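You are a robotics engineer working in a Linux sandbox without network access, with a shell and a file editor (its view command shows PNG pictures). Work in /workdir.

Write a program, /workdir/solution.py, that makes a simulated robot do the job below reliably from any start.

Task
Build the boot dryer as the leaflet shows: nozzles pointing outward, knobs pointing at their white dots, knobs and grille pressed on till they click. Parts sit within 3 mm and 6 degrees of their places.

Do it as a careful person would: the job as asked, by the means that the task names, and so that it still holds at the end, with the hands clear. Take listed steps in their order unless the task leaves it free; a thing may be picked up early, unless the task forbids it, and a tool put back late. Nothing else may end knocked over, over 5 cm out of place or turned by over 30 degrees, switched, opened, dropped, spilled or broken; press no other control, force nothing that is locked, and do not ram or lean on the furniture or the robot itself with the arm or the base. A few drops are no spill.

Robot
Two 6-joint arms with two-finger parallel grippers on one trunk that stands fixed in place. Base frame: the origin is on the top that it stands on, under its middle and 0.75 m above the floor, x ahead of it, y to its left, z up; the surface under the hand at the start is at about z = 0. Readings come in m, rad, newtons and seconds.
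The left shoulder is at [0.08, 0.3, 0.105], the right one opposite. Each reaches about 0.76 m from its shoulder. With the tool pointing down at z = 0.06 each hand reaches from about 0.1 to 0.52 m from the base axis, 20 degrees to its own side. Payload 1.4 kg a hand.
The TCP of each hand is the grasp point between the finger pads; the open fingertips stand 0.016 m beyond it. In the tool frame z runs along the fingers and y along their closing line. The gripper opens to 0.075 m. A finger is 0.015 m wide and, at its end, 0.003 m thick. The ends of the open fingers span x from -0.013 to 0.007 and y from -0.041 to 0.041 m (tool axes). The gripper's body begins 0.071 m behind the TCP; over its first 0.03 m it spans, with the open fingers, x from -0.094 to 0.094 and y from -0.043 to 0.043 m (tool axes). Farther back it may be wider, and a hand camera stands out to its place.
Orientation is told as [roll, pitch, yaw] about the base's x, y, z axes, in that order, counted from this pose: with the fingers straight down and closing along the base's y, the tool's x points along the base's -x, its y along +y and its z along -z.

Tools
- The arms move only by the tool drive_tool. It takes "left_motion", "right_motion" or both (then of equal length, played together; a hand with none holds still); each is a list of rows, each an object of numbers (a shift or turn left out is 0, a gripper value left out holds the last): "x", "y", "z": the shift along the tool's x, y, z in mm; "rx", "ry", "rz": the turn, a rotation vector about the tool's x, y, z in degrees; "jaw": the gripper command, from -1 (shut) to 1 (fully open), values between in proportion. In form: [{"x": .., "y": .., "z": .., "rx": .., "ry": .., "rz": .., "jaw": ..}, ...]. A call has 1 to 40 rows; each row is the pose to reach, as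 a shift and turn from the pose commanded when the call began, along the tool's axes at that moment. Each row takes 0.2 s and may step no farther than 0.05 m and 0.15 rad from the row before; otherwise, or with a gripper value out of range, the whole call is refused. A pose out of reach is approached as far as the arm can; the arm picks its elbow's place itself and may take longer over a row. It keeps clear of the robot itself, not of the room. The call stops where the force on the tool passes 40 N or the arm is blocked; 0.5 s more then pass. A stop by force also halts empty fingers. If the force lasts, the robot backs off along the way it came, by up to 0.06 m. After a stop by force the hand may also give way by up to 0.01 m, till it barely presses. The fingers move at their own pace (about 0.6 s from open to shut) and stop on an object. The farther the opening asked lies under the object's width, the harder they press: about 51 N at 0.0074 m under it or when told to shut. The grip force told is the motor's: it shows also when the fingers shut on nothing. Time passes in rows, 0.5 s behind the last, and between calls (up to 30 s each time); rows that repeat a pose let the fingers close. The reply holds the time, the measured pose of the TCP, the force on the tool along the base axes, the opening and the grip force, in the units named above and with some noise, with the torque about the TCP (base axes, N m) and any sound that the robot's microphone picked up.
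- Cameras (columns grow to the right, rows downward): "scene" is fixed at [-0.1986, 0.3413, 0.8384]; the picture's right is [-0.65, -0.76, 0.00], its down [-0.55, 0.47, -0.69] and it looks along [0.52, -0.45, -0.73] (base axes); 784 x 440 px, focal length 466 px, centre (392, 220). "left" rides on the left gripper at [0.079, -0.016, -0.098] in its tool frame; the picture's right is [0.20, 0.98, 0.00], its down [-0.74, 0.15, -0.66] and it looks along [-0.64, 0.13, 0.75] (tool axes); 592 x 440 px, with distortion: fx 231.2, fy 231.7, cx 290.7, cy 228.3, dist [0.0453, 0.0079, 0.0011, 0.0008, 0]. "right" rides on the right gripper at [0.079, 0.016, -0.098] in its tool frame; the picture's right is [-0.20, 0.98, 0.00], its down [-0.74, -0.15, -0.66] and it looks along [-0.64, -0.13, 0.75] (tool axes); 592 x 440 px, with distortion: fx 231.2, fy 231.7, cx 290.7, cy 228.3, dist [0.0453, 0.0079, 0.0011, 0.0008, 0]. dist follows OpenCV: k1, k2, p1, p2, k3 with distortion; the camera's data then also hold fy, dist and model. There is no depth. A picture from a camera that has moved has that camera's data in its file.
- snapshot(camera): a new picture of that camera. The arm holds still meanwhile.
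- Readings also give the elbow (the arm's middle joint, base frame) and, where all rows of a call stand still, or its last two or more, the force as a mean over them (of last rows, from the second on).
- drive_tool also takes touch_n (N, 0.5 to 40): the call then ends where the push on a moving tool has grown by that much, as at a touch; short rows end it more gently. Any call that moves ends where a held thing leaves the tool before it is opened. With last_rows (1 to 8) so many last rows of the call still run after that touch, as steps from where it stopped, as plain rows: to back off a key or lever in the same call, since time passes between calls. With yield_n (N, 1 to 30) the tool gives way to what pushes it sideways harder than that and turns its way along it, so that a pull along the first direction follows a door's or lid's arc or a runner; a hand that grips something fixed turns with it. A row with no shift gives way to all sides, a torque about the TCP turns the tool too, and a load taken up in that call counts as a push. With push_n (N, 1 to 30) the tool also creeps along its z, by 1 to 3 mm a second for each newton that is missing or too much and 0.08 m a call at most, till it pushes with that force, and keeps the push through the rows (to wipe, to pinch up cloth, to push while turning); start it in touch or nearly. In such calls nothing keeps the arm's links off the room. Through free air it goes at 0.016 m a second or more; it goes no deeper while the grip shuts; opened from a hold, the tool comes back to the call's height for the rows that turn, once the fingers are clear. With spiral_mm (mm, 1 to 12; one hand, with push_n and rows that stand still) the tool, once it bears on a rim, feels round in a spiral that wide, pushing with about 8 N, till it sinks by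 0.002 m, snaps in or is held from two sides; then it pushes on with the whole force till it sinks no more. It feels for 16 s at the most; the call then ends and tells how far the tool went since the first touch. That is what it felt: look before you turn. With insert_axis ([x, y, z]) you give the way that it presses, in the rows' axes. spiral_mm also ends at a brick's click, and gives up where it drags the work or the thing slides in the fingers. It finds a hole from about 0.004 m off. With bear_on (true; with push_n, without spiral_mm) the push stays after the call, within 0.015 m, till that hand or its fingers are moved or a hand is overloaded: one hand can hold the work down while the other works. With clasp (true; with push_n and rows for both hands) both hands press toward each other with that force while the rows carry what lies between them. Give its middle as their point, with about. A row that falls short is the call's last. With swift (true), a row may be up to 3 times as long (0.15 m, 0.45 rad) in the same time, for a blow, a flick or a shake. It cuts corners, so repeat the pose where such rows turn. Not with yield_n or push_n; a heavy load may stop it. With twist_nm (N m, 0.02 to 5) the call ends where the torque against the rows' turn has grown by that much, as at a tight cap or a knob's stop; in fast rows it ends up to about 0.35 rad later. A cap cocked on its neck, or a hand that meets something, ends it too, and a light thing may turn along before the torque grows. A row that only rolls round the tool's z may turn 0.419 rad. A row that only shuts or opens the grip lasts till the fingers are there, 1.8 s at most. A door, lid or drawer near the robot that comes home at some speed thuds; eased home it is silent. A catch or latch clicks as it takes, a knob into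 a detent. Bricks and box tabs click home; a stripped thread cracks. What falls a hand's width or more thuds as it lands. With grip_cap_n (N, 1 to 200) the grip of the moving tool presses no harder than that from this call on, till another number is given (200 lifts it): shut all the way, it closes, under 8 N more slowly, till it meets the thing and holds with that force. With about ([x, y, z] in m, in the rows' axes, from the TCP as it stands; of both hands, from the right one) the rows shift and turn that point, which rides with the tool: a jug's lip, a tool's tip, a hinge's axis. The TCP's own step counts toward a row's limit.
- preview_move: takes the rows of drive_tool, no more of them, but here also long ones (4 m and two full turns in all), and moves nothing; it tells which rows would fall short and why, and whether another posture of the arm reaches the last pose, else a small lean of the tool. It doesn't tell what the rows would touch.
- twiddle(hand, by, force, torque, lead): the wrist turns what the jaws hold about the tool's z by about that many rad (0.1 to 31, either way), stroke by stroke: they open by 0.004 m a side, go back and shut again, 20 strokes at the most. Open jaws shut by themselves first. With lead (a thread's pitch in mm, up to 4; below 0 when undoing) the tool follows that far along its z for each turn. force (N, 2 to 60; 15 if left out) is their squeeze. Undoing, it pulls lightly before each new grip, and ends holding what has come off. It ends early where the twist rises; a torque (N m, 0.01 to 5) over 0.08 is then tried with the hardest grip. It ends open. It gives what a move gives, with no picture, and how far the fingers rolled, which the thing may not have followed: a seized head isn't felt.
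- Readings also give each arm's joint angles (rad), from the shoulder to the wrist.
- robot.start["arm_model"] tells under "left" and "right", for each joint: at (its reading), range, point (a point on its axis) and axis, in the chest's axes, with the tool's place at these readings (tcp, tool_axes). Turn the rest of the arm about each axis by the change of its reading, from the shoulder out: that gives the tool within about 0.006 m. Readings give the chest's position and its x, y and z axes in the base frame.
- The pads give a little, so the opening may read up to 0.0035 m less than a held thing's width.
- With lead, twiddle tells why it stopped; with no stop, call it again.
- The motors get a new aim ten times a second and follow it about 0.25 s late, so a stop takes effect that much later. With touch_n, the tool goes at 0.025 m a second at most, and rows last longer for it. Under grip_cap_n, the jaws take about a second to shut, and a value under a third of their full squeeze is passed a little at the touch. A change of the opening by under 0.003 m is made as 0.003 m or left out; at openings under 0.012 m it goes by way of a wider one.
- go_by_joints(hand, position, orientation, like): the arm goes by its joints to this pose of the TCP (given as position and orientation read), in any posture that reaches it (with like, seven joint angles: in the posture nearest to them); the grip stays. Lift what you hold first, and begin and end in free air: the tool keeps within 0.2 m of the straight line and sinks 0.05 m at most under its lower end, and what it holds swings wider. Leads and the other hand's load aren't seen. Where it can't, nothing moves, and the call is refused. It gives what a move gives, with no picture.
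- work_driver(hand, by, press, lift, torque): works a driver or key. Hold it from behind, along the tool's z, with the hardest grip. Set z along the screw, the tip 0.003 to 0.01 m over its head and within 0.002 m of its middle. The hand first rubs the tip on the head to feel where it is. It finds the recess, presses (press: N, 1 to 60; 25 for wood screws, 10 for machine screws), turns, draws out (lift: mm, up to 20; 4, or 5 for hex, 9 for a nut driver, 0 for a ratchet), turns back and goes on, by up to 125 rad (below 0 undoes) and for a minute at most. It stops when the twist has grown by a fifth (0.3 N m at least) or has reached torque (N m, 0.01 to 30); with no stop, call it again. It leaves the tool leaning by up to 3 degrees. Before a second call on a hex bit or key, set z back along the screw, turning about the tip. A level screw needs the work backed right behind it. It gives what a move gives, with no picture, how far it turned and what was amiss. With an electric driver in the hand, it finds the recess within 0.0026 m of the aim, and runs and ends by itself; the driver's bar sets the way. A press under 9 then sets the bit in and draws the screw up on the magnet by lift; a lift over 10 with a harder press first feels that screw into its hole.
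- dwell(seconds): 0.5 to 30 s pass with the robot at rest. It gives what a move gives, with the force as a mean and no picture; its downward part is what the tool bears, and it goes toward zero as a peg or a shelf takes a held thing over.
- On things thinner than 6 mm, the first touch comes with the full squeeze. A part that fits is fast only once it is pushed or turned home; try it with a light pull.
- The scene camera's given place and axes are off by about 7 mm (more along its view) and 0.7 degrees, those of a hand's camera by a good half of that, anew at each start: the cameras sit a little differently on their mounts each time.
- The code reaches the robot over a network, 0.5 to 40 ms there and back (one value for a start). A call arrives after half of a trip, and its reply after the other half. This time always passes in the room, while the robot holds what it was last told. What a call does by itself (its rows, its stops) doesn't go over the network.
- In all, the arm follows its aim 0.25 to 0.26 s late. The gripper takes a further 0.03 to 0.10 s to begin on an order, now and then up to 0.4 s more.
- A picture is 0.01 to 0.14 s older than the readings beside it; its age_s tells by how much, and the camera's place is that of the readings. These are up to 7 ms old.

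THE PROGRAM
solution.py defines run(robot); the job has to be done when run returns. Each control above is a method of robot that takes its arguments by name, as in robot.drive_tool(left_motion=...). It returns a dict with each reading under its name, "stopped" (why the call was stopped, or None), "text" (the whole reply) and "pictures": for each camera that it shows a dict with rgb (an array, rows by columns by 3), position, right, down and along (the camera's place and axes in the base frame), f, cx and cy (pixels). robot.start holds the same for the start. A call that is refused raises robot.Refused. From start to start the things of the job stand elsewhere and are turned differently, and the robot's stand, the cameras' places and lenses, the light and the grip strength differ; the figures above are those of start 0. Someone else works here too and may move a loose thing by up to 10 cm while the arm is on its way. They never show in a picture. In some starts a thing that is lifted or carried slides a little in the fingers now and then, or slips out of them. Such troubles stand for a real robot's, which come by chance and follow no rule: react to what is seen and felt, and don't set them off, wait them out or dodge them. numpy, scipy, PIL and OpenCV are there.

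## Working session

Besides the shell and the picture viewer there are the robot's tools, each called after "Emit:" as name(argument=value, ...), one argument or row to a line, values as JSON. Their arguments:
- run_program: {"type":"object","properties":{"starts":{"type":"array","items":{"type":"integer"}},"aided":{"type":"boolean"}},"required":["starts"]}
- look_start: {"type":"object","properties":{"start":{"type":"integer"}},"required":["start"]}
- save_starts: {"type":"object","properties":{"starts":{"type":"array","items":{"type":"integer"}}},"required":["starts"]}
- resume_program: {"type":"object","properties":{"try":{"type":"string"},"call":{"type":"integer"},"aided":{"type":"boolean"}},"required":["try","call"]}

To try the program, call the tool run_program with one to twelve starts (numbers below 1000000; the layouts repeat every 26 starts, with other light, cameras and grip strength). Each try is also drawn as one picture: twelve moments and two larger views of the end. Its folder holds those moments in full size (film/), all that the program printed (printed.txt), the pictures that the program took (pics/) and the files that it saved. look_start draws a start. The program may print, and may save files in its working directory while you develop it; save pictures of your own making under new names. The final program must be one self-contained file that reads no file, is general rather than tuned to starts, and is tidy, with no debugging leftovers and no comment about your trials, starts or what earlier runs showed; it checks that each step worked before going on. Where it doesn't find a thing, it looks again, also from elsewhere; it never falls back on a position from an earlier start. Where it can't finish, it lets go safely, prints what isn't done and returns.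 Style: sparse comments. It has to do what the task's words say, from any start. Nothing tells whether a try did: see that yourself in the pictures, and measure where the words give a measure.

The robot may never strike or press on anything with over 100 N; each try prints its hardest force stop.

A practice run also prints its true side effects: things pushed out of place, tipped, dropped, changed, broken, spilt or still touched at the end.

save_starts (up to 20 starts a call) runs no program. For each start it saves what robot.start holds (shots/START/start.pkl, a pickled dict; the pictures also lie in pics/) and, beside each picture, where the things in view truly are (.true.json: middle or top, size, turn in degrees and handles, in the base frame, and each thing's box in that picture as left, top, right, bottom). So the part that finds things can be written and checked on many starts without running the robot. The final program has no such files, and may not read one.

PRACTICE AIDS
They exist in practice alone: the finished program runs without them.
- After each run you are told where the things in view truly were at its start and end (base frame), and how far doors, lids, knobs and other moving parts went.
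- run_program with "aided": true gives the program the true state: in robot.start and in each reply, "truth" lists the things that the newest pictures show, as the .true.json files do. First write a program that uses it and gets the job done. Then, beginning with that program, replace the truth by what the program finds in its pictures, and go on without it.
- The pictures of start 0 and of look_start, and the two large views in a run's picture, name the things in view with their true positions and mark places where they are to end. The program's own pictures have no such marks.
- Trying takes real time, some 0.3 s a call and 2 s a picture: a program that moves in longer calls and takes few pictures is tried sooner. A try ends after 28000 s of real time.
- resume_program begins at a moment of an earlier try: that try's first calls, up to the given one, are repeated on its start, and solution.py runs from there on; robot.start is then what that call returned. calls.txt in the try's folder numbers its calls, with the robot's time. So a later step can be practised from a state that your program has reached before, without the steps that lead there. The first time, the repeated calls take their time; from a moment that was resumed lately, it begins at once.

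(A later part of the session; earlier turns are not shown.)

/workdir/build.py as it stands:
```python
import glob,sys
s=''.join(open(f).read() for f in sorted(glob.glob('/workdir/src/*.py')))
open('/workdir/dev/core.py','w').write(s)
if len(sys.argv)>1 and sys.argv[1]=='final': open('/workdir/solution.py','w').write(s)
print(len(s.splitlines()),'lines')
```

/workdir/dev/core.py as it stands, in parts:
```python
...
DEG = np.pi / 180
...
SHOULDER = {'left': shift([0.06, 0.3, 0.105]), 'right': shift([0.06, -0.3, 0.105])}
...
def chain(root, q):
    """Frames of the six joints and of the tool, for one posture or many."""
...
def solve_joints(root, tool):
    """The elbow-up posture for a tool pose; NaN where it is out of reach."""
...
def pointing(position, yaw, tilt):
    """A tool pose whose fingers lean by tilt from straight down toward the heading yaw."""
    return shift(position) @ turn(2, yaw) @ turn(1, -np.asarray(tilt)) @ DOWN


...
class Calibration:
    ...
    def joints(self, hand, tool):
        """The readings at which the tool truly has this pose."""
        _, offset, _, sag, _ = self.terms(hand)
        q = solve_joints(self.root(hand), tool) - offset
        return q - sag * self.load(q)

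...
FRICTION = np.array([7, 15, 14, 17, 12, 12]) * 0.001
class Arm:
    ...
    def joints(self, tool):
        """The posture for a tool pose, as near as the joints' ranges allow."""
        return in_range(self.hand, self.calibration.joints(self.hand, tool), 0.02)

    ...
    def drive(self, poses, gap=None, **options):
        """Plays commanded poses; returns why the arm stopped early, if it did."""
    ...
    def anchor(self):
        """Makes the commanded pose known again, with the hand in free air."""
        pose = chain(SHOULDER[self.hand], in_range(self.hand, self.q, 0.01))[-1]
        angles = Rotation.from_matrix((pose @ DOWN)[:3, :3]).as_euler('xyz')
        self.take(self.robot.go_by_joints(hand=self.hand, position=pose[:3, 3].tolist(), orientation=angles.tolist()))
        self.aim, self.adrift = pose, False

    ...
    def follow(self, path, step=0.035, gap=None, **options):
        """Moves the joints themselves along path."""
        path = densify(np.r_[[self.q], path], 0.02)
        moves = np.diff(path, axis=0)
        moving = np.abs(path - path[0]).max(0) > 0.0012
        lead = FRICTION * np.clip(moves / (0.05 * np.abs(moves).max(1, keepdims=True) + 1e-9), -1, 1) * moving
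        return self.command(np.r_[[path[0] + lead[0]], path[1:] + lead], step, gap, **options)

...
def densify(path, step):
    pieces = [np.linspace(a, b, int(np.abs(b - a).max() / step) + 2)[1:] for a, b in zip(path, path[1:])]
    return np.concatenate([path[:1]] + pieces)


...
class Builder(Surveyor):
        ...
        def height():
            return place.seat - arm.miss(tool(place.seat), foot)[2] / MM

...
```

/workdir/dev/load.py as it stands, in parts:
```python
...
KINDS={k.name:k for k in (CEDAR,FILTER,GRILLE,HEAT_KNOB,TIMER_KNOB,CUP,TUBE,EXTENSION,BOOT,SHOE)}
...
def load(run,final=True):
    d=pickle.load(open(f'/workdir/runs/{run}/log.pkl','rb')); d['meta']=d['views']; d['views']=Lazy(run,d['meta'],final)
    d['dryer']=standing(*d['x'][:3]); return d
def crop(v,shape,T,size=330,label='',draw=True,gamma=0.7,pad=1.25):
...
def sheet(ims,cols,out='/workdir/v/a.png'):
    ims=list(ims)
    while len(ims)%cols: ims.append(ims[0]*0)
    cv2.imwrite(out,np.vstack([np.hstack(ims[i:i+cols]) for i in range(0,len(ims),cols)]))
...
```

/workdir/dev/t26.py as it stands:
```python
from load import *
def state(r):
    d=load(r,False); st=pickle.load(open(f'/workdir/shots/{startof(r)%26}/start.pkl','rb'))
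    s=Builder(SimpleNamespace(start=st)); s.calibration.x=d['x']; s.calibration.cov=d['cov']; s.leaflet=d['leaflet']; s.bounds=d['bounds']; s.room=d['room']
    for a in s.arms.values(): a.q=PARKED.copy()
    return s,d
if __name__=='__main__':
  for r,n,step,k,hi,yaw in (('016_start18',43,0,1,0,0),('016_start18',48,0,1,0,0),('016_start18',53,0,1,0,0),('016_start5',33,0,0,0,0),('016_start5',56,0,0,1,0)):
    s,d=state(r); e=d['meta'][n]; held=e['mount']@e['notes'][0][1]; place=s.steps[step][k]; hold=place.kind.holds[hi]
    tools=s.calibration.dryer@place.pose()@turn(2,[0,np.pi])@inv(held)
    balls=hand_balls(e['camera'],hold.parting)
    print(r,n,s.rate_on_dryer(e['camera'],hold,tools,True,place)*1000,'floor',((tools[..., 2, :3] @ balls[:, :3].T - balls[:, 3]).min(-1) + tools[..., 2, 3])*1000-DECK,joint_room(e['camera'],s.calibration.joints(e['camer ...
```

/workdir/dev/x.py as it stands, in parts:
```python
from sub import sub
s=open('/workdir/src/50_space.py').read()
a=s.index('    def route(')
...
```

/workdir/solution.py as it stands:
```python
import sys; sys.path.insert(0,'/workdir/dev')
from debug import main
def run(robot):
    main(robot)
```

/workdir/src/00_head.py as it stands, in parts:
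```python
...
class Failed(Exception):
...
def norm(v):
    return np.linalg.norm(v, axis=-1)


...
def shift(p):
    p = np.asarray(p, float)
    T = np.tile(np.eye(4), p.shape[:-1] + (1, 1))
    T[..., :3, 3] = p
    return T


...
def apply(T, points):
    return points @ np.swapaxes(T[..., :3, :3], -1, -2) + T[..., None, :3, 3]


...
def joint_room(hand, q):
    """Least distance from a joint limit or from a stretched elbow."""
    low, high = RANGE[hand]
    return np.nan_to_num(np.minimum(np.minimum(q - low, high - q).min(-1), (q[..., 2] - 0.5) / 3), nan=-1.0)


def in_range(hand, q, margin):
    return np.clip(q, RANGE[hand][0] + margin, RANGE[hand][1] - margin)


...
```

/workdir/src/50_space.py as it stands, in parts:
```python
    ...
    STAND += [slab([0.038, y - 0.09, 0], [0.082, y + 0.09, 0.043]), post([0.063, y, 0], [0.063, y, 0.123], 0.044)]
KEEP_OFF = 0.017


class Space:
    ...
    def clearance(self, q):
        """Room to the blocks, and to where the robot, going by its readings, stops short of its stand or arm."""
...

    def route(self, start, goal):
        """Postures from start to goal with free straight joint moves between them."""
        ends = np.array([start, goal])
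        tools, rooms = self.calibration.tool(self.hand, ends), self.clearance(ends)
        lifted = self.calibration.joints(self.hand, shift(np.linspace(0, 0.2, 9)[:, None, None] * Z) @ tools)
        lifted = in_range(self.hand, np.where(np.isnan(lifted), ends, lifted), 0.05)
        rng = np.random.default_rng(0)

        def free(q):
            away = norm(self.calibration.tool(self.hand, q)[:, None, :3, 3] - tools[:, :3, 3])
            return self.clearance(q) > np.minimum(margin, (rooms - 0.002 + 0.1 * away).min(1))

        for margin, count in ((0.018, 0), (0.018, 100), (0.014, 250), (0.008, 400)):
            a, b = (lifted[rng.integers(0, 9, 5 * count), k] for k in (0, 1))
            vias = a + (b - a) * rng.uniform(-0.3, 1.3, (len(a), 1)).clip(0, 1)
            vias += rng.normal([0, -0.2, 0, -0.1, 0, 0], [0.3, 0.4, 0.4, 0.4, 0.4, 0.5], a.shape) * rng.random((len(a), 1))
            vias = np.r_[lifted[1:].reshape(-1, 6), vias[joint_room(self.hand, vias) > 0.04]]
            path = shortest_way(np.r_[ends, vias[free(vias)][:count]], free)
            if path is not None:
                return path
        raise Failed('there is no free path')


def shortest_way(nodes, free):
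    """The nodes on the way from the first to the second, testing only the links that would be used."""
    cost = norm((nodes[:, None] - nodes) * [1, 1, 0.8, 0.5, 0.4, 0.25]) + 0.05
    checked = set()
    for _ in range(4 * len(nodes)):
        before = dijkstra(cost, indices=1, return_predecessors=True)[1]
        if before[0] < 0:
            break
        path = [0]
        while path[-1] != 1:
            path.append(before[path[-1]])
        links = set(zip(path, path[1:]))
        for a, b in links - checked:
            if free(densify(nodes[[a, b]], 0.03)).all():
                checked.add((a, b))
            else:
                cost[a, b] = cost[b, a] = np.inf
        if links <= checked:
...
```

```bash
cd /workdir/dev; cp -r ../src /tmp/src_backup_ctx5; python3 - <<'EOF'
import re
f='/workdir/src/50_space.py'
s=open(f).read()
i=s.index('    def route(self, start, goal):')
s=s[:i]+'''    def route(self, start, goal):
        """Postures from start to goal with free straight joint moves between them, high over the table."""
        ends = np.array([start, goal])
        tools, rooms, heights = self.calibration.tool(self.hand, ends), self.clearance(ends), self.height(ends)
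        lifted = self.calibration.joints(self.hand, shift(np.arange(1, 7)[:, None, None] * 0.025 * Z) @ tools)
        lifted = np.where(np.isnan(lifted), ends, in_range(self.hand, lifted, 0.05))
        rng = np.random.default_rng(0)

        def free(q):
            away = self.calibration.tool(self.hand, q)[:, None, :3, 3] - tools[:, :3, 3]
            high = self.height(q) > np.minimum(TALLEST, (heights - 0.01 + 0.6 * norm(away[..., :2])).min(1))
            inside = joint_room(self.hand, q) > min(0.04, joint_room(self.hand, ends).min() - 0.001)
            return high & inside & (self.clearance(q) > np.minimum(margin, (rooms - 0.002 + 0.1 * norm(away)).min(1)))

        for margin in (0.018, 0.013, 0.008):
            path = find_way(ends, lifted, free, rng)
            if path is not None:
                return cut_corners(path, free)
        raise Failed('there is no free path')


def free_part(a, b, free):
    """The postures on the line from a to b up to the first that isn't free, and whether that is all of it."""
    line = densify(np.array([a, b]), 0.03)
    for k in range(1, len(line), 12):
        good = free(line[k:k + 12])
        if not good.all():
            return line[:k + good.argmin()], False
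    return line, True


def find_way(ends, hints, free, rng):
    """Grows a tree of free moves from each end, first toward the hints, till the two meet."""
    trees = [[[end]] for end in ends]

    def grow(tree, target):
        branch = min(tree, key=lambda branch: norm((branch[-1] - target) * [1, 1, 0.8, 0.5, 0.4, 0.25]))
        line, whole = free_part(branch[-1], target, free)
        if whole or len(line) > 4:
            branch = branch + [line[-1 if whole else -3]]
            tree.append(branch)
        return branch, whole

    for k in range(600):
        side = k % 2
        target = trees[side][rng.integers(len(trees[side]))][-1] + rng.normal(0, 0.6, 6) * rng.random() - [0, 0.1, 0, 0, 0, 0]
        known = len(trees[side])
        near, _ = grow(trees[side], hints[k // 2, side] if k < 2 * len(hints) else target)
        if len(trees[side]) > known:
            far, met = grow(trees[1 - side], near[-1])
            if met:
                return np.array(near + far[-2::-1])[::1 - 2 * side]
    return None


def cut_corners(path, free):
    """The postures after the first on a shorter way along a free path."""
    for _ in range(2):
        dense, kept = densify(path, 0.25), [0]
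        while kept[-1] < len(dense) - 1:
            ahead = range(len(dense) - 1, kept[-1] + 1, -1)
            kept.append(next((k for k in ahead if free_part(dense[kept[-1]], dense[k], free)[1]), kept[-1] + 1))
        path = dense[kept[::-1]]
    return path[1:]
'''
s=s.replace('''    def route(self''','''    def height(self, q):
        """How far the hand and its load are over the table."""
        tool = self.calibration.tool(self.hand, q)
        return (apply(tool, self.tool_balls[:, :3])[..., 2] - self.tool_balls[:, 3]).min(-1)

    def route(self''')
s=s.replace("KEEP_OFF = 0.017\n","KEEP_OFF = 0.017\nTALLEST = 0.105\n")
open(f,'w').write(s)
EOF
sed -i '/from scipy.sparse.csgraph import dijkstra/d' ../src/00_head.py; python3 ../build.py; python3 t27.py | head -8
```

```text
2122 lines
[26.  17.4]
3 0.8160746097564697 [[387.4 285.5 311.8]
 [427.4 182.2 287.2]
 [243.7   4.2 197.3]] [26.  26.  26.  26.  26.  23.6 26.  26.  26.  17.4]
[26.  17.4]
3 0.9048309326171875 [[429.1 277.6 302.3]
 [440.8 202.5 287.8]
 [243.5   4.8 197.3]] [26.  26.  26.  26.  26.  26.  26.  26.  26.  25.  17.4]
```

```bash
cd /workdir/dev; cat show.py show2.py; grep -n "boot" ../runs/016_start5/debug.txt | cut -c1-150 | tail -30; grep -n "CARRY boot" -A22 ../runs/016_start1/debug.txt | cut -c1-150 | head -60
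```

```text
from load import *
# show.py run n n n ...   -> crops of the noted fits;  n:f = full picture
run=glob.glob(f'/workdir/runs/{sys.argv[1]}')[0].split('/')[-1]; d=load(run,False); ims=[]
for a in sys.argv[2:]:
    v=d['views'][int(a.split(':')[0])]
    if a.endswith(':f'):
        im=v.rgb[...,::-1].copy()
        for name,T,who,sh in v.notes:
            for p in Edges(v,DRYER if name=='dryer' else KINDS[name].shape,T,2).uv: cv2.circle(im,(int(p[0]*4),int(p[1]*4)),2,(0,255,0),-1,cv2.LINE_AA,2)
        im=cv2.resize(up(v,im),(444,330)); cv2.putText(im,a,(3,14),0,0.45,(0,255,255),1); ims.append(im); continue
    for name,T,who,sh in v.notes:
        if name!='dryer' and who!='review': ims.append(np.pad(crop(v,KINDS[name].shape,T,330,f'{v.n} {who} {sh:.2f}',draw=not a.endswith(':n'),pad=1.5),((0,0),(0,114*any(x.endswith(':f') for x in sys.argv[2:])),(0,0))))
sheet(ims,min(len(ims),3 if ims[0].shape[1]>400 else 4))
from load import *
# show2.py run n n n ... -> crop round the held part with all notes drawn
run=glob.glob(f'/workdir/runs/{sys.argv[1]}')[0].split('/')[-1]; d=load(run,False); ims=[]; size=int(sys.argv[2])
for a in sys.argv[3:]:
    v=d['views'][int(a.split(':')[0])]
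    name,T,who,sh=[n for n in v.notes if n[0]!='dryer' and n[2]!='review'][0]
    uv=v.pixels(apply(T,KINDS[name].shape.corners)); c=(uv.min(0)+uv.max(0))/2; w=max((uv.max(0)-uv.min(0)).max()*2,40); s=-size/w; c=c-[0,w*0.12]
    M=np.array([[s,0,size/2-s*c[0]],[0,s,size/2-s*c[1]]])
    im=cv2.warpAffine((255*(v.rgb[...,::-1]/255.)**0.6).astype('u1'),M,(size,size),flags=cv2.INTER_CUBIC)
    for name,T,who,sh in v.notes if not a.endswith(':n') else ():
        e=Edges(v,DRYER if name=='dryer' else KINDS[name].shape,T,2)
        for p,o,wt in zip(e.uv,e.offset,e.weight):
            q=M@np.r_[p,1]; cv2.circle(im,(int(q[0]*4),int(q[1]*4)),5,((255,255,0) if name=='dryer' else (0,255,0)) if abs(o)<0.8 and wt>0.3 else (0,0,255),-1,cv2.LINE_AA,2)
    cv2.putText(im,a,(3,14),0,0.45,(0,255,255),1); ims.append(im)
sheet(ims,min(len(ims),1400//size))
550:1519s CARRY boot nozzle left place from [503. 462.] to [68. 85.] yaw 100 tilt 48 w 38 score 77 keep 17 wall 1423
551:    measure 184 approach boot nozzle [-6.2 -1.3  1.  -0.  -0.   0. ] 0.79 83
552:    measure 185 approach boot nozzle [-0.2  0.1 -0.3 -0.   0.   0. ] 0.72 82
565:    measure 188 inspect boot nozzle [ 2.3  0.5 -2.8  0.2 -0.7 -2. ] 0.77 76
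566:    inspect boot nozzle [ 2.3  0.5 -2.8  0.2 -0.7 -2. ] done False
567:1560s CARRY boot nozzle right reseat from [376. 181.] to [68. 85.] yaw 90 tilt 60 w 38 score 79 keep 17 wall 1480
569:    measure 189 approach boot nozzle [ 0.4 -1.6  1.6 -0.1  1.9 -1. ] 0.65 73
571:    measure 190 approach boot nozzle [-0.7  0.5 -0.   0.4  1.2  0.6] 0.63 75
576:!! 1580:held boot nozzle #191 True [-2.6  1.4 -0.7 -0.9 -1.3 -0.3]
580:    measure 192 inspect boot nozzle [ 0.9 -0.3 -0.1  1.   1.2 -2.1] 0.65 75
581:    inspect boot nozzle [ 0.9 -0.3 -0.1  1.   1.2 -2.1] done True
582:1590s CARRY boot nozzle right place from [ 389. -278.] to [ 68. -85.] yaw -90 tilt 48 w 38 score 80 keep 17 wall 1530
583:    measure 193 approach boot nozzle [-1.1 -0.4  0.2 -0.4 -0.2 -0.6] 0.74 83
584:    measure 194 approach boot nozzle [-0.6  0.5  0.4  0.3  0.3  0.1] 0.71 82
589:!! 1607:held boot nozzle #195 True [-5.8  1.5  0.9  1.3  2.2 -3.7]
598:    measure 197 inspect boot nozzle [-1.8  0.3 -0.9  0.5  2.6  4.2] 0.69 66
599:    inspect boot nozzle [-1.8  0.3 -0.9  0.5  2.6  4.2] done False
600:1633s CARRY boot nozzle right reseat from [364.  10.] to [ 68. -85.] yaw -90 tilt 42 w 38 score 81 keep 17 wall 1597
602:    measure 198 approach boot nozzle [ 1.2 -0.5  0.2  0.1 -0.1  0.1] 0.68 71
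604:    measure 199 approach boot nozzle [-1.6  0.2 -0.7  1.2  1.7  1.8] 0.67 64
609:!! 1647:held boot nozzle #200 True [-7.1  0.8  3.5 -1.1  0.9  1.4]
612:!! 1648:held boot nozzle #201 True [-4.2  1.7 -3.6 -0.4 -0.4 -2.1]
618:    measure 203 inspect boot nozzle [ -0.2   0.4  -1.5   2.4   1.  -14.9] 0.56 69
619:    inspect boot nozzle [ -0.2   0.4  -1.5   2.4   1.  -14.9] done False
620:1658s CARRY boot nozzle right reseat from [364.   9.] to [ 68. -85.] yaw -90 tilt 42 w 38 score 162 keep 17 wall 1675
622:    measure 204 approach boot nozzle [-1.4 -0.4  0.3 -1.4  0.3 -4.1] 0.65 66
624:    measure 205 approach boot nozzle [-1.7  0.  -0.2  0.4  1.3 -0.6] 0.7 65
629:!! 1674:held boot nozzle #206 True [-5.7  1.5 -0.4  1.   0.9 -0.7]
633:    measure 207 inspect boot nozzle [ 2.4  0.  -0.5  1.6 -1.4 -1.2] 0.58 83
634:    inspect boot nozzle [ 2.4  0.  -0.5  1.6 -1.4 -1.2] done True
292:864s CARRY boot nozzle right relay from [ 312. -364.] to [ 278. -339.] yaw -116 tilt 12 w 38 score 60 keep 17 wall 848
293-    measure 106 approach boot nozzle [-0.6  0.3 -1.  -0.2 -0.3  0.1] 0.61 66
294-    measure 106 review shoe nozzle [-1.4  1.2  1.5 -0.1  0.2 -0.5] 0.77 94
295-    measure 107 approach boot nozzle [ 0.9  0.8  0.7  0.3 -0.1  0.2] 0.59 77
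296-      settle False [ 1.8 -0.4  0.6] [-0.4 -0.1  0.1]
297-      settle False [ 2.5 -0.8  1.7] [-0.5 -0.1 -0. ]
298-    grasp gap -1.1 force 55.0
299-    held 108 True [-1.9  0.2  0.4 -0.2  0.2  1.1] 0.62 33
300-    held 109 True [-0.4  0.1 -0.7  0.  -0.3  0. ] 0.61 34
301-      settle True [-1.3  0.1  0.4] [-0.2  0.4 -0.1]
302-      press 4 [-1.5  0.7 -2.5] z -0.9 F [0.3, 0.5, 6.3] False
303-    measure 110 put_down boot nozzle [1.4 0.1 0.9 1.4 0.3 1.6] 0.62 68
304:895s CARRY boot nozzle right place from [ 277. -340.] to [ 68. -85.] yaw -90 tilt 48 w 38 score 80 keep 17 wall 873
305-    measure 111 approach boot nozzle [-0.  -2.1 -0.3 -0.  -0.2 -0.2] 0.74 83
306-    measure 112 approach boot nozzle [ 1.1  1.2  0.2  0.2 -0.   0.3] 0.7 83
307-      settle True [-0.9  0.9  0.1] [ 0.1 -0.1 -0.2]
308-      settle True [-0.1  0.3  0.2] [0.1 0.1 0.5]
309-    grasp gap -1.3 force 54.8
310-    held 113 True [-3.7  1.   0.1  0.3 -0.2 -3.7] 0.8 29
311-!! 911:held boot nozzle #113 True [-3.7  1.   0.1  0.3 -0.2 -3.7]
312-!! 914:STOP stopped in row 7 (right hand): the held thing left the tool; the commanded pose is now the measured 
313-      text ['stopped in row 7 (right hand): the held thing left the tool; the commanded pose is now the measured one']
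314-!! 914:lose boot nozzle in feel
315-!! 914:FAILED the boot nozzle slipped out of the fingers in go
316-924s detect: missing [] doubtful 16996 [('shoe nozzle', [320.0, -248.0], 0), ('shoe nozzle', [395.0, 213.0], 0), ('boot nozzle', [458.0, 333.0], 0
317:924s CARRY boot nozzle right relay from [ -39. -411.] to [ 253. -364.] yaw 135 tilt -12 w 38 score 53 keep 17 wall 899
318-!! 924:FAILED no free path in go
319:924s CARRY boot nozzle left relay from [458. 333.] to [209. 261.] yaw -101 tilt 12 w 38 score 58 keep 17 wall 911
320-    measure 116 approach boot nozzle [ 2.   0.5  0.2  0.  -0.1  0.2] 0.65 66
321-    measure 117 approach boot nozzle [ 0.5  0.1 -0.1 -0.1 -0.2 -0.9] 0.63 78
322-      settle False [3.2 1.3 3. ] [0.4 0.6 0.2]
323-      settle False [-1.9 -0.6  2.2] [-0.1 -0.1  0.4]
324-    grasp gap -1.5 force 55.3
325-    held 118 True [-7.9 -2.8 -5.5 -5.9 25.9  1.5] 0.5 42
326-!! 959:held boot nozzle #118 True [-7.9 -2.8 -5.5 -5.9 25.9  1.5]
327-    held 119 True [-2.1  0.1  1.1 -0.4  3.1 -2.4] 0.6 45
328-      settle True [ 0.3  0.7 -1.3] [0.6 0.3 0.5]
329-      press 4 [-1.3  0.3 -0.5] z 2.9 F [1.0, -1.2, 6.0] False
330-    measure 120 put_down boot nozzle [-0.7  1.6 -0.9 -0.2 -0.9  1.5] 0.73 44
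331:972s CARRY boot nozzle right place from [209. 261.] to [ 68. -85.] yaw -90 tilt 48 w 38 score 80 keep 17 wall 946
332-    measure 121 approach boot nozzle [-1.6  1.  -1.6 -0.1  0.  -1.1] 0.75 83
333-    measure 122 approach boot nozzle [ 0.3  1.8  0.3  0.   0.2 -0.1] 0.71 83
334-      settle False [-1.4 -1.8 -2.3] [-0.1 -0.5  0.1]
335-      settle False [ 0.6 -0.8 -0.2] [-0.1 -0.2 -0. ]
336-    grasp gap -1.3 force 55.0
337-    held 123 True [-5.3  1.3 -3.6  1.6  5.2  0.7] 0.76 37
338-!! 999:held boot nozzle #123 True [-5.3  1.3 -3.6  1.6  5.2  0.7]
339-!! 1009:STOP stopped in row 9 (right hand): the held thing left the tool; the commanded pose is now the measured 
340-      text ['heard: thud, thud', 'stopped in row 9 (right hand): the held thing left the tool; the commanded pose is now the measured one']
341-!! 1009:lose boot nozzle in feel
342-!! 1009:FAILED the boot nozzle slipped out of the fingers in go
343-1021s detect: missing [] doubtful 14692 [('shoe nozzle', [320.0, -248.0], 0), ('shoe nozzle', [395.0, 213.0], 0), ('boot nozzle', [-39.0, -411.0],
344:1021s CARRY boot nozzle right place from [210. 251.] to [ 68. -85.] yaw -90 tilt 48 w 38 score 80 keep 17 wall 989
345-    measure 126 approach boot nozzle NONE 0.17 75
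346-!! 1032:unseen boot nozzle in approach #126
347-!! 1032:lose boot nozzle in approach
348-!! 1033:replan boot nozzle
349-1049s detect: missing [] doubtful 17324 [('shoe nozzle', [320.0, -248.0], 0), ('shoe nozzle', [395.0, 213.0], 0), ('boot nozzle', [-39.0, -411.0],
350:1049s CARRY boot nozzle left place from [218. 216.] to [ 68. -85.] yaw -90 tilt 48 w 38 score 74 keep 17 wall 1007
351-    measure 129 approach boot nozzle NONE 0.2 82
```

```bash
cd /workdir/dev; python3 - <<'EOF'
from load import *
ims=[]
for run,ns in (('016_start1',(111,112,113,122,123)),('016_start5',(185,194,195,199,200,201,203))):
    d=load(run,False)
    for n in ns:
        v=d['views'][n]; name,T,who,sh=[x for x in v.notes if x[0]!='dryer' and x[2]!='review'][0]
        ims.append(crop(v,KINDS[name].shape,T,330,f'{run[-1]} {n} {who}',draw=who=='held',gamma=0.5,pad=1.6))
sheet(ims,4)
EOF
```

```text
(no output)
```

View /workdir/v/a.png

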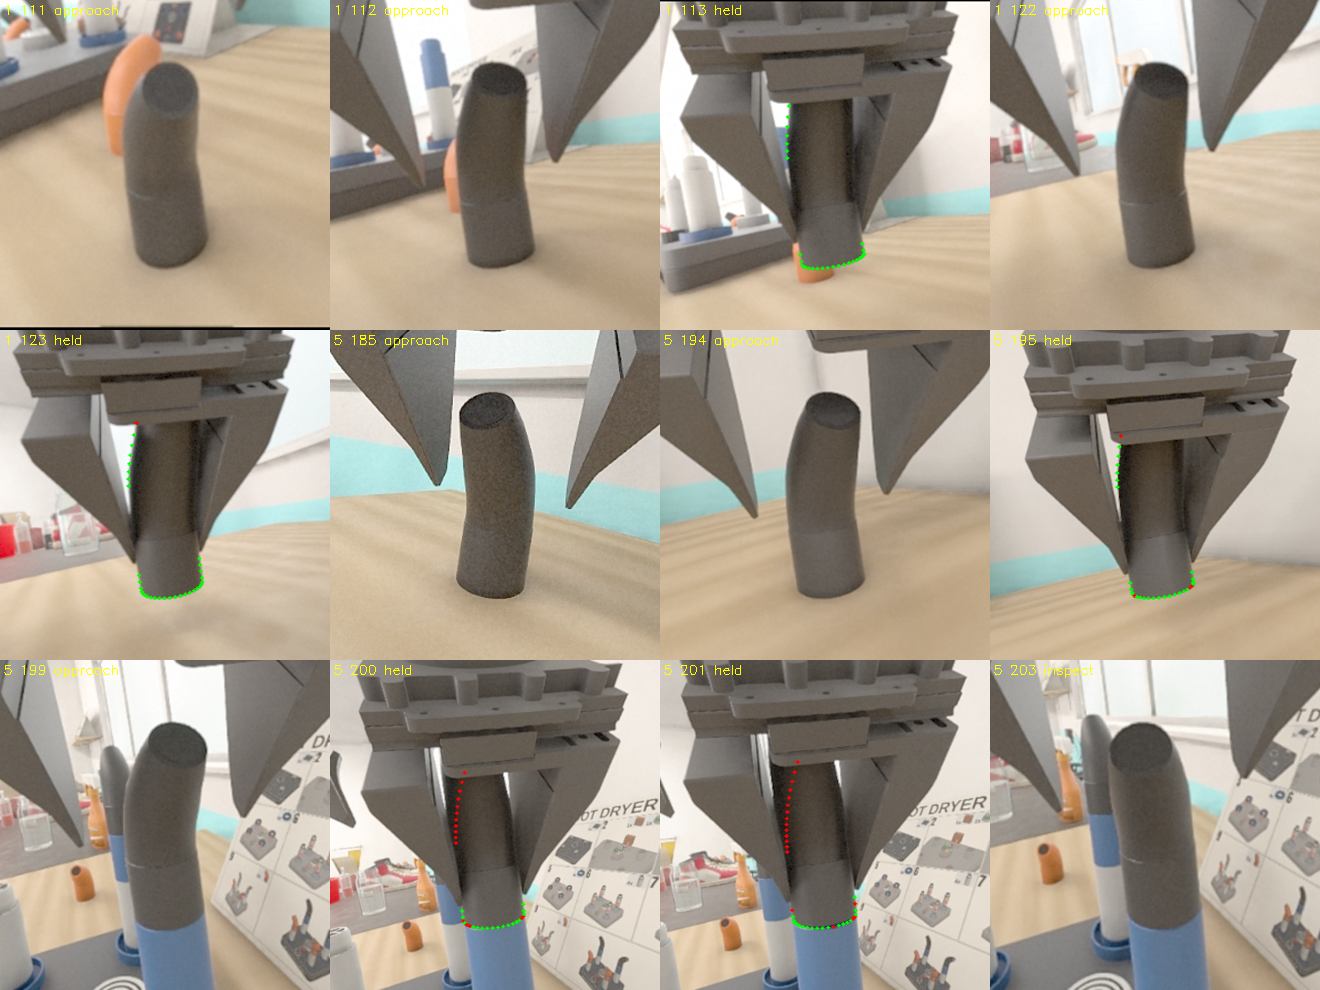

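```bash
cd /workdir/dev; cat > t29.py <<'EOF'
from load import *
rows=[]
for r in ('016_start1','016_start5','016_start18'):
    d=load(r); M=d['moves']
    for a,b in zip(M,M[1:]):
        if a['hand']!=b['hand'] or a['adrift'] or b['adrift']: continue
        h=a['hand']; A=solve_joints(SHOULDER[h],a['aim']); B=solve_joints(SHOULDER[h],b['aim'])
        rows.append((b['who'],A-a['q'],B-a['q'],b['q']-a['q'],B-b['q'],b['t']-a['t'],b['n'],r))
import collections; print(collections.Counter(x[0] for x in rows))
S=[x for x in rows if x[0]=='settle']
for j in range(6):
    push=np.array([x[2][j] for x in S])*1000; mv=np.array([x[3][j] for x in S])*1000; old=np.array([x[1][j] for x in S])*1000
    print('joint',j)
    for lo,hi in ((-40,-24),(-24,-20),(-20,-17),(-17,-14),(-14,-11),(-11,-8),(-8,-4),(-4,4),(4,8),(8,11),(11,14),(14,17),(17,20),(20,24),(24,40)):
        k=(push>=lo)&(push<hi); same=k&(old*push>0); rev=k&(old*push<=0)
        f=lambda m: f'n={m.sum():3d} move {mv[m].mean():5.1f} sd {mv[m].std():4.1f} left {(push-mv)[m].mean():5.1f}' if m.sum()>2 else ' '*38
        if k.sum()>2: print(f'  {lo:4d}..{hi:3d} same',f(same),'| rev',f(rev))
EOF
python3 t29.py
```

```text
Counter({'follow': 1323, 'settle': 709, 'press': 291, 'grasp': 95, 'let_go': 89})
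joint 0
   -40..-24 same n=  3 move -11.4 sd  1.3 left -16.2 | rev                                       
   -24..-20 same n=  6 move  -5.9 sd  3.2 left -16.4 | rev                                       
   -20..-17 same n= 13 move  -5.0 sd  3.8 left -13.5 | rev                                       
   -17..-14 same n= 19 move  -5.7 sd  3.3 left  -9.5 | rev                                       
   -14..-11 same n= 27 move  -4.2 sd  2.2 left  -8.1 | rev                                       
   -11.. -8 same n= 68 move  -2.7 sd  1.8 left  -6.7 | rev n= 21 move  -5.5 sd  1.4 left  -3.4
    -8.. -4 same n=112 move  -0.9 sd  1.3 left  -5.3 | rev n= 33 move  -4.6 sd  1.1 left  -2.9
    -4..  4 same n=116 move  -0.0 sd  0.9 left  -0.7 | rev                                       
     4..  8 same n=142 move   1.1 sd  1.7 left   5.2 | rev n= 28 move   5.6 sd  2.0 left   1.8
     8.. 11 same n= 59 move   2.7 sd  1.7 left   6.5 | rev n= 28 move   5.8 sd  1.6 left   3.2
    11.. 14 same n= 16 move   4.9 sd  2.2 left   7.4 | rev n=  3 move   7.9 sd  1.8 left   4.2
    14.. 17 same n= 10 move   7.5 sd  1.6 left   7.8 | rev                                       
joint 1
   -40..-24 same n= 67 move  -4.9 sd  4.6 left -24.7 | rev                                       
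   -24..-20 same n= 56 move  -1.2 sd  2.1 left -20.3 | rev n= 17 move  -4.6 sd  3.2 left -17.3
   -20..-17 same n= 49 move  -0.9 sd  2.7 left -17.6 | rev n= 34 move  -3.6 sd  3.5 left -14.9
   -17..-14 same n= 45 move  -1.2 sd  2.7 left -14.1 | rev n= 71 move  -2.5 sd  3.7 left -12.9
   -14..-11 same n= 17 move  -0.1 sd  1.2 left -13.1 | rev                                       
    -4..  4 same n=  5 move  -0.3 sd  1.2 left  -0.8 | rev                                       
     8.. 11 same n=  3 move   1.4 sd  2.6 left   9.1 | rev                                       
    11.. 14 same n= 40 move   0.8 sd  1.6 left  12.2 | rev                                       
    14.. 17 same n= 41 move   1.8 sd  2.5 left  13.6 | rev n= 43 move   2.4 sd  2.5 left  13.0
    17.. 20 same n= 34 move   2.9 sd  3.0 left  15.8 | rev n=  8 move   7.2 sd  4.1 left  11.1
    20.. 24 same n= 55 move   3.3 sd  3.6 left  18.7 | rev n=  9 move   8.6 sd  6.5 left  12.8
    24.. 40 same n= 91 move   8.6 sd  4.9 left  21.0 | rev                                       
joint 2
   -40..-24 same n= 61 move  -8.4 sd  7.4 left -21.0 | rev n=  8 move  -6.6 sd  6.5 left -18.7
   -24..-20 same n= 35 move  -5.6 sd  5.2 left -16.4 | rev n= 27 move  -5.1 sd  5.0 left -16.4
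   -20..-17 same n= 27 move  -4.0 sd  2.6 left -14.5 | rev n= 60 move  -3.5 sd  4.5 left -14.7
   -17..-14 same n= 32 move  -2.2 sd  3.5 left -13.8 | rev n= 65 move  -1.8 sd  3.6 left -13.6
   -14..-11 same n= 18 move  -0.8 sd  3.7 left -11.7 | rev n= 21 move  -1.2 sd  2.8 left -12.6
     4..  8 same n=  6 move   2.8 sd  2.9 left   4.1 | rev                                       
     8.. 11 same n= 20 move   2.7 sd  3.1 left   7.0 | rev                                       
    11.. 14 same n= 39 move   2.3 sd  5.0 left  10.4 | rev n=  8 move   1.0 sd  1.7 left  12.8
    14.. 17 same n= 53 move   5.4 sd  4.6 left  10.2 | rev n= 37 move   6.5 sd  4.8 left   8.6
    17.. 20 same n= 37 move   6.2 sd  2.8 left  12.4 | rev n= 15 move   6.7 sd  6.5 left  11.8
    20.. 24 same n= 46 move   8.5 sd  5.0 left  13.6 | rev n= 17 move   8.9 sd  5.7 left  12.6
    24.. 40 same n= 46 move  13.7 sd  6.2 left  15.0 | rev n= 17 move  17.1 sd  4.7 left  10.8
joint 3
   -40..-24 same n=114 move -12.6 sd  5.3 left -16.7 | rev n= 27 move -12.4 sd  5.8 left -14.8
   -24..-20 same n= 61 move  -8.1 sd  3.6 left -13.7 | rev n= 45 move  -7.5 sd  4.7 left -14.1
   -20..-17 same n= 57 move  -7.3 sd  5.2 left -11.0 | rev n= 40 move  -3.4 sd  4.0 left -15.1
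   -17..-14 same n= 46 move  -5.2 sd  4.0 left -10.5 | rev n= 11 move  -5.8 sd  4.1 left -10.7
   -14..-11 same n= 29 move  -2.6 sd  3.3 left  -9.9 | rev                                       
   -11.. -8 same n= 10 move  -2.5 sd  2.3 left  -7.0 | rev                                       
    -8.. -4 same n=  3 move  -0.8 sd  2.5 left  -5.4 | rev                                       
    11.. 14 same n=  7 move   2.9 sd  2.1 left  10.1 | rev                                       
    14.. 17 same n= 31 move   5.8 sd  3.0 left   9.5 | rev n= 24 move   3.8 sd  4.4 left  12.8
    17.. 20 same n= 12 move   7.1 sd  4.5 left  11.5 | rev n= 74 move   6.8 sd  4.4 left  11.4
    20.. 24 same n= 10 move   9.7 sd  4.9 left  12.0 | rev n= 56 move   8.1 sd  4.4 left  13.6
    24.. 40 same n= 12 move   8.7 sd  7.1 left  18.9 | rev n= 26 move   9.9 sd  7.1 left  16.3
joint 4
   -40..-24 same n= 11 move -10.2 sd  4.4 left -18.5 | rev                                       
   -24..-20 same n= 17 move  -2.9 sd  3.0 left -19.1 | rev                                       
   -20..-17 same n= 21 move  -5.3 sd  2.9 left -12.9 | rev n=  7 move  -6.0 sd  2.2 left -12.2
   -17..-14 same n= 36 move  -2.7 sd  2.6 left -12.6 | rev n= 26 move  -5.3 sd  3.2 left  -9.8
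   -14..-11 same n= 70 move  -2.2 sd  2.1 left -10.1 | rev n= 91 move  -3.2 sd  2.0 left  -9.2
   -11.. -8 same n= 68 move  -1.1 sd  1.7 left  -8.8 | rev                                       
    -8.. -4 same n= 11 move  -0.4 sd  1.4 left  -5.9 | rev                                       
    -4..  4 same n= 36 move   0.1 sd  1.1 left   0.2 | rev                                       
     4..  8 same n=  8 move  -0.4 sd  0.7 left   7.0 | rev                                       
     8.. 11 same n= 64 move   1.1 sd  1.5 left   8.6 | rev                                       
    11.. 14 same n= 54 move   2.1 sd  2.0 left  10.3 | rev n= 81 move   3.3 sd  2.2 left   9.2
    14.. 17 same n= 30 move   3.0 sd  3.3 left  12.3 | rev n= 29 move   4.3 sd  2.6 left  11.0
    17.. 20 same n= 12 move   5.5 sd  3.2 left  12.9 | rev n=  9 move   6.7 sd  2.9 left  10.9
    20.. 24 same n=  8 move   5.5 sd  4.9 left  16.5 | rev                                       
    24.. 40 same n= 19 move   5.9 sd  4.8 left  21.7 | rev                                       
joint 5
   -40..-24 same n=  9 move -12.3 sd  7.9 left -16.7 | rev                                       
   -24..-20 same n=  5 move  -6.9 sd  2.9 left -13.8 | rev                                       
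   -20..-17 same n= 17 move  -7.8 sd  2.3 left -10.8 | rev n=  8 move  -7.6 sd  5.1 left -10.4
   -17..-14 same n= 25 move  -5.4 sd  3.1 left -10.1 | rev n= 26 move  -4.1 sd  2.8 left -11.1
   -14..-11 same n= 73 move  -2.2 sd  2.1 left -10.2 | rev n= 80 move  -3.6 sd  3.2 left  -9.0
   -11.. -8 same n= 69 move  -1.3 sd  1.7 left  -8.5 | rev                                       
    -8.. -4 same n=  3 move  -0.9 sd  2.0 left  -6.0 | rev                                       
    -4..  4 same n= 33 move  -0.1 sd  0.8 left  -0.2 | rev                                       
     4..  8 same n= 11 move   0.8 sd  1.3 left   5.9 | rev                                       
     8.. 11 same n= 65 move   1.4 sd  1.6 left   8.3 | rev                                       
    11.. 14 same n= 74 move   2.0 sd  2.4 left  10.5 | rev n= 73 move   3.0 sd  2.0 left   9.6
    14.. 17 same n= 40 move   3.0 sd  2.7 left  12.4 | rev n= 32 move   4.6 sd  3.1 left  10.7
    17.. 20 same n= 27 move   6.5 sd  3.5 left  11.8 | rev n=  4 move   4.5 sd  1.4 left  14.3
    20.. 24 same n= 17 move   4.4 sd  3.3 left  17.7 | rev                                       
    24.. 40 same n= 15 move  10.1 sd  5.4 left  17.9 | rev                                       
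```

```bash
cd /workdir/dev; cat > t30.py <<'EOF'
from load import *
np.set_printoptions(precision=1)
d=load('016_start5'); M=d['moves']; k=0
for a,b in zip(M,M[1:]):
    if a['hand']!=b['hand'] or a['adrift'] or b['adrift'] or not 1100<b['t']<1165: continue
    h=a['hand']; A=solve_joints(SHOULDER[h],a['aim']); B=solve_joints(SHOULDER[h],b['aim'])
    f=lambda v:' '.join(f'{x*1000:6.1f}' if abs(x)<0.1 else '     *' for x in v)
    print(f"{b['t']:.1f} {b['who'][:6]:6} {b['n']:2d} cmd",f(B-A),'| move',f(b['q']-a['q']),'| left',f(B-b['q']))
EOF
python3 t30.py
```

```text
1100.5 settle  2 cmd    0.0   26.8    1.8   -4.4   19.6    0.0 | move    0.4    2.0    8.9  -12.6    4.8   -2.6 | left    7.1   12.6    6.8  -10.7    8.4   -7.7
1101.4 settle  2 cmd    0.0   -0.0  -26.3   33.8    0.0   20.0 | move    0.1   -1.0    2.8    8.3    1.3    1.2 | left    7.0   13.6  -22.3   14.7    7.2   11.1
1102.3 settle  2 cmd    0.0   -0.0   -9.7    0.0  -19.6   -0.0 | move    0.7    1.4  -15.8    7.0   -4.3    0.6 | left    6.3   12.3  -16.3    7.7   -8.1   10.5
1104.8 follow 10 cmd  -13.3  -12.4   72.2  -68.9   16.9  -10.1 | move   -4.6   -0.1   39.2  -49.0    1.9    0.3 | left   -2.3   -0.1   16.8  -12.2    6.9    0.1
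1107.6 follow 11 cmd    4.3   25.5   94.2      *   -6.9    0.5 | move    3.3    7.5      *      *   -0.8    0.3 | left   -1.4   17.9   10.8   -7.1    0.7    0.3
1108.9 press   4 cmd    2.5   19.0   19.4   28.8   -3.3    0.6 | move   -1.0    4.0    0.7   -0.7    0.5   -0.9 | left    2.0   32.9   29.5   22.4   -3.1    1.8
1110.0 press   3 cmd   -2.0  -32.9  -29.5  -22.4    3.1   -1.8 | move   -0.8   -2.4    1.5   -3.3   -2.6    0.2 | left    0.8    2.4   -1.5    3.3    2.6   -0.2
1111.1 let_go  2 cmd    0.0    0.0    0.0    0.0    0.0    0.0 | move   -0.7   -0.3    0.4   -0.1   -0.1   -0.7 | left    1.5    2.7   -1.9    3.4    2.7    0.6
1113.4 follow  9 cmd   -0.5  -51.2      *      *   -1.8   -0.1 | move    0.1  -27.3      *      *   -0.5   -0.7 | left    0.9  -21.2  -15.7    9.2    1.3    1.2
1117.9 follow 12 cmd      *   66.3  -80.5  -90.1   96.2      * | move      *   42.7  -92.0  -65.5   90.7      * | left   -6.3    2.4   -4.1  -15.4    6.8   14.3
1121.4 follow 11 cmd  -14.9   65.2      *      *  -37.8  -66.5 | move  -15.4   46.6      *      *  -24.9  -40.8 | left   -5.7   21.0   10.9  -15.5   -6.1  -11.4
1123.2 follow  4 cmd   -2.0   25.8   35.3  -63.0   17.9   -6.0 | move   -0.3   24.0   44.4  -70.8    3.4   -9.1 | left   -7.4   22.8    1.7   -7.8    8.4   -8.3
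1124.1 settle  2 cmd   -3.1   11.3  -22.5   24.9    0.0   21.5 | move   -1.6   14.3   -1.8    3.7    3.2    4.2 | left   -8.9   19.8  -19.0   13.4    5.2    9.1
1125.2 settle  3 cmd   -1.5  -36.3   -6.7  -29.7  -18.2    0.0 | move   -4.3   -2.0  -14.1   -4.3   -3.8    1.5 | left   -6.1  -14.5  -11.6  -12.0   -9.1    7.6
1127.4 follow  8 cmd   13.5   52.6   57.4  -51.1    9.1  -23.2 | move    4.7   16.6   41.6  -57.8    1.7   -5.1 | left    2.7   21.5    4.3   -5.3   -1.6  -10.5
1128.3 settle  2 cmd    0.0   10.4  -23.1   25.0  -10.5    0.0 | move   -0.5   11.2   -3.0    2.9   -5.2   -1.8 | left    3.2   20.7  -15.8   16.9   -6.9   -8.7
1129.2 settle  2 cmd    0.0  -35.0   -3.8    2.3   20.0   21.5 | move   -0.9   -1.0   -0.7    3.3    2.4    3.2 | left    4.1  -13.3  -18.9   15.9   10.7    9.6
1130.1 settle  2 cmd    0.0   -0.0   -3.3    0.0    0.9    0.0 | move    1.0   -0.6   -3.6    3.8    2.4    0.9 | left    3.1  -12.7  -18.6   12.1    9.1    8.7
1131.7 grasp   2 cmd    0.0    0.0    0.0    0.0    0.0    0.0 | move    0.7   -0.5   -3.5    4.5    2.1    0.8 | left    2.3  -12.2  -15.1    7.6    7.0    7.9
1133.2 follow  5 cmd   -3.4  -39.7      *      *   -8.1   -8.3 | move   -1.3  -31.8  -98.0      *   -1.3   -0.6 | left    0.3  -20.1  -24.4   19.2    0.2    0.3
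1136.0 follow  8 cmd      *   72.1      *      *      *      * | move      *   25.9      *      *      *      * | left    6.4   26.1  -27.1   18.0  -11.2  -15.3
1138.3 follow  9 cmd      *   90.0      *   33.9      *      * | move      *   93.4      *   36.9      *      * | left    9.3   22.6  -22.8   15.0   -9.5  -11.6
1139.5 follow  3 cmd    0.1   -3.9   58.2  -60.3   24.0   12.1 | move    1.3    3.9   17.1  -26.3    7.5    1.1 | left    8.0   14.8   18.3  -18.9    7.0   -0.7
1141.2 follow  4 cmd    0.5  -14.7   20.1  -19.8  -20.5   25.4 | move    0.3   -1.6   31.3  -27.1   -3.7    9.6 | left    8.2    1.8    7.1  -11.7   -9.7   15.1
1142.2 settle  2 cmd    3.8   13.3  -21.3    0.0   22.5    4.2 | move    2.5    2.4   -3.8    0.6    2.8    7.4 | left    9.6   12.6  -10.4  -12.3   10.0   11.9
1143.1 settle  2 cmd    1.4  -27.4   31.4   -6.5    0.0  -25.9 | move    1.9   -2.8    7.4   -2.4    2.6   -3.2 | left    9.0  -12.0   13.6  -16.4    7.5  -10.8
1144.0 settle  2 cmd    0.0   26.6    1.8   -4.3  -20.1   -1.2 | move    1.5    1.8    8.8  -10.8    0.3    1.5 | left    7.5   12.8    6.6   -9.9  -13.0  -13.5
1144.9 settle  2 cmd  -15.9   -0.0  -26.2   31.7   -2.2   -2.1 | move   -5.0   -0.9    0.9    6.9   -6.2   -3.8 | left   -3.4   13.7  -20.5   14.9   -8.9  -11.7
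1145.8 settle  2 cmd   -4.3    0.0   -7.9    1.1   21.4    0.0 | move   -2.2    2.9   -7.8    6.6    1.4   -2.3 | left   -5.5   10.8  -20.7    9.4   11.1   -9.4
1148.2 follow  9 cmd    8.3  -31.6   76.5  -72.1   -5.0   25.0 | move    1.9   -6.2   36.9  -47.9    1.3   10.7 | left    0.9  -14.6   18.9  -14.8    4.8    5.0
1150.7 follow 10 cmd    0.1   15.6      *      *   -4.6  -23.8 | move    0.6   -2.4      *      *   -5.7   -8.0 | left    0.4    3.4   14.5  -11.1    6.0  -10.8
1152.8 press   8 cmd    0.3   38.3   17.5   45.5    8.9   12.2 | move   -0.3    1.4   10.6   -8.5    4.1   -0.6 | left    1.0   40.3   21.3   42.9   10.8    2.0
1154.1 press   4 cmd   -1.0  -40.3  -21.3  -42.9  -10.8   -2.0 | move   -0.6   -1.7    0.9   -2.5   -4.7    1.6 | left    0.6    1.7   -0.9    2.5    4.7   -1.6
1155.0 let_go  2 cmd    0.0    0.0    0.0    0.0    0.0    0.0 | move    0.5   -0.1    0.1   -0.3    0.6   -1.4 | left    0.1    1.8   -1.0    2.8    4.1   -0.2
1157.3 follow  9 cmd  -15.9  -31.9      *      *   -8.7  -19.4 | move  -11.8  -11.6      *      *   -2.6  -11.8 | left   -4.0  -18.5  -23.3   14.3   -2.0   -7.8
1161.8 follow 15 cmd      *      *      *      *      *      * | move      *      *      *      *      *      * | left   11.2    1.7    2.8  -13.1   17.3   20.8
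```

```bash
cd /workdir/dev; cat > exp2.py <<'EOF'
import sys; sys.path.insert(0,'/workdir/dev')
from core import *
import pickle
def main(robot):
    s=Builder(robot); rng=np.random.default_rng(1); out=[]
    for arm in s.arms.values(): arm.anchor(); arm.follow([arm.q-[0,0.25,0,0,0,0]])
    arm=s.arms['left']; root=SHOULDER['left']
    sg=np.array([1,1,-1,1,1,1])
    pats={'a':np.array([2,-2,1.8,-1.8,1.5,-1.5,1.2,-1.2,0.6,0]),
          'b':np.array([1.5,1.5,-1.35,-1.35,1.2,1.2,-1.05,-1.05,0.9,0.9,-0.7,-0.7,0]),
          'c':np.array([3,-3,3,-3,2.5,-2.5,2,-2,1,0]),
          'd':np.array([1.3,-1.3]*6+[0.6,0]),
          'e':np.zeros(14)}
    for P in (pointing([0.33,0.12,0.16],-0.3,25*DEG),pointing([0.36,0.2,0.2],0.9,35*DEG)):
        q0=solve_joints(root,P); arm.follow([q0])
        for k in range(66):
            m=['old','a','b','c','d','e'][k%6]
            tgt=solve_joints(root,shift(rng.uniform(-0.002,0.002,3))@P); before=arm.q.copy()
            if m=='old':
                error=tgt-arm.q; way=np.sign(error)*(np.abs(error)>0.0008)
                arm.drive(chain(root,np.array([tgt+0.9*way*FRICTION]*3+[tgt]))[-1])
            else:
                arm.drive(chain(root,tgt+pats[m][:,None]*FRICTION*sg)[-1])
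            q1=arm.q.copy(); arm.drive([arm.aim]); out.append((m,tgt,before,q1,arm.q.copy(),k))
    pickle.dump(out,open('out.pkl','wb'))
EOF
cat > ../solution.py <<'EOF'
import sys; sys.path.insert(0,'/workdir/dev')
from exp2 import main
def run(robot):
    main(robot)
EOF
```

```text
(no output)
```

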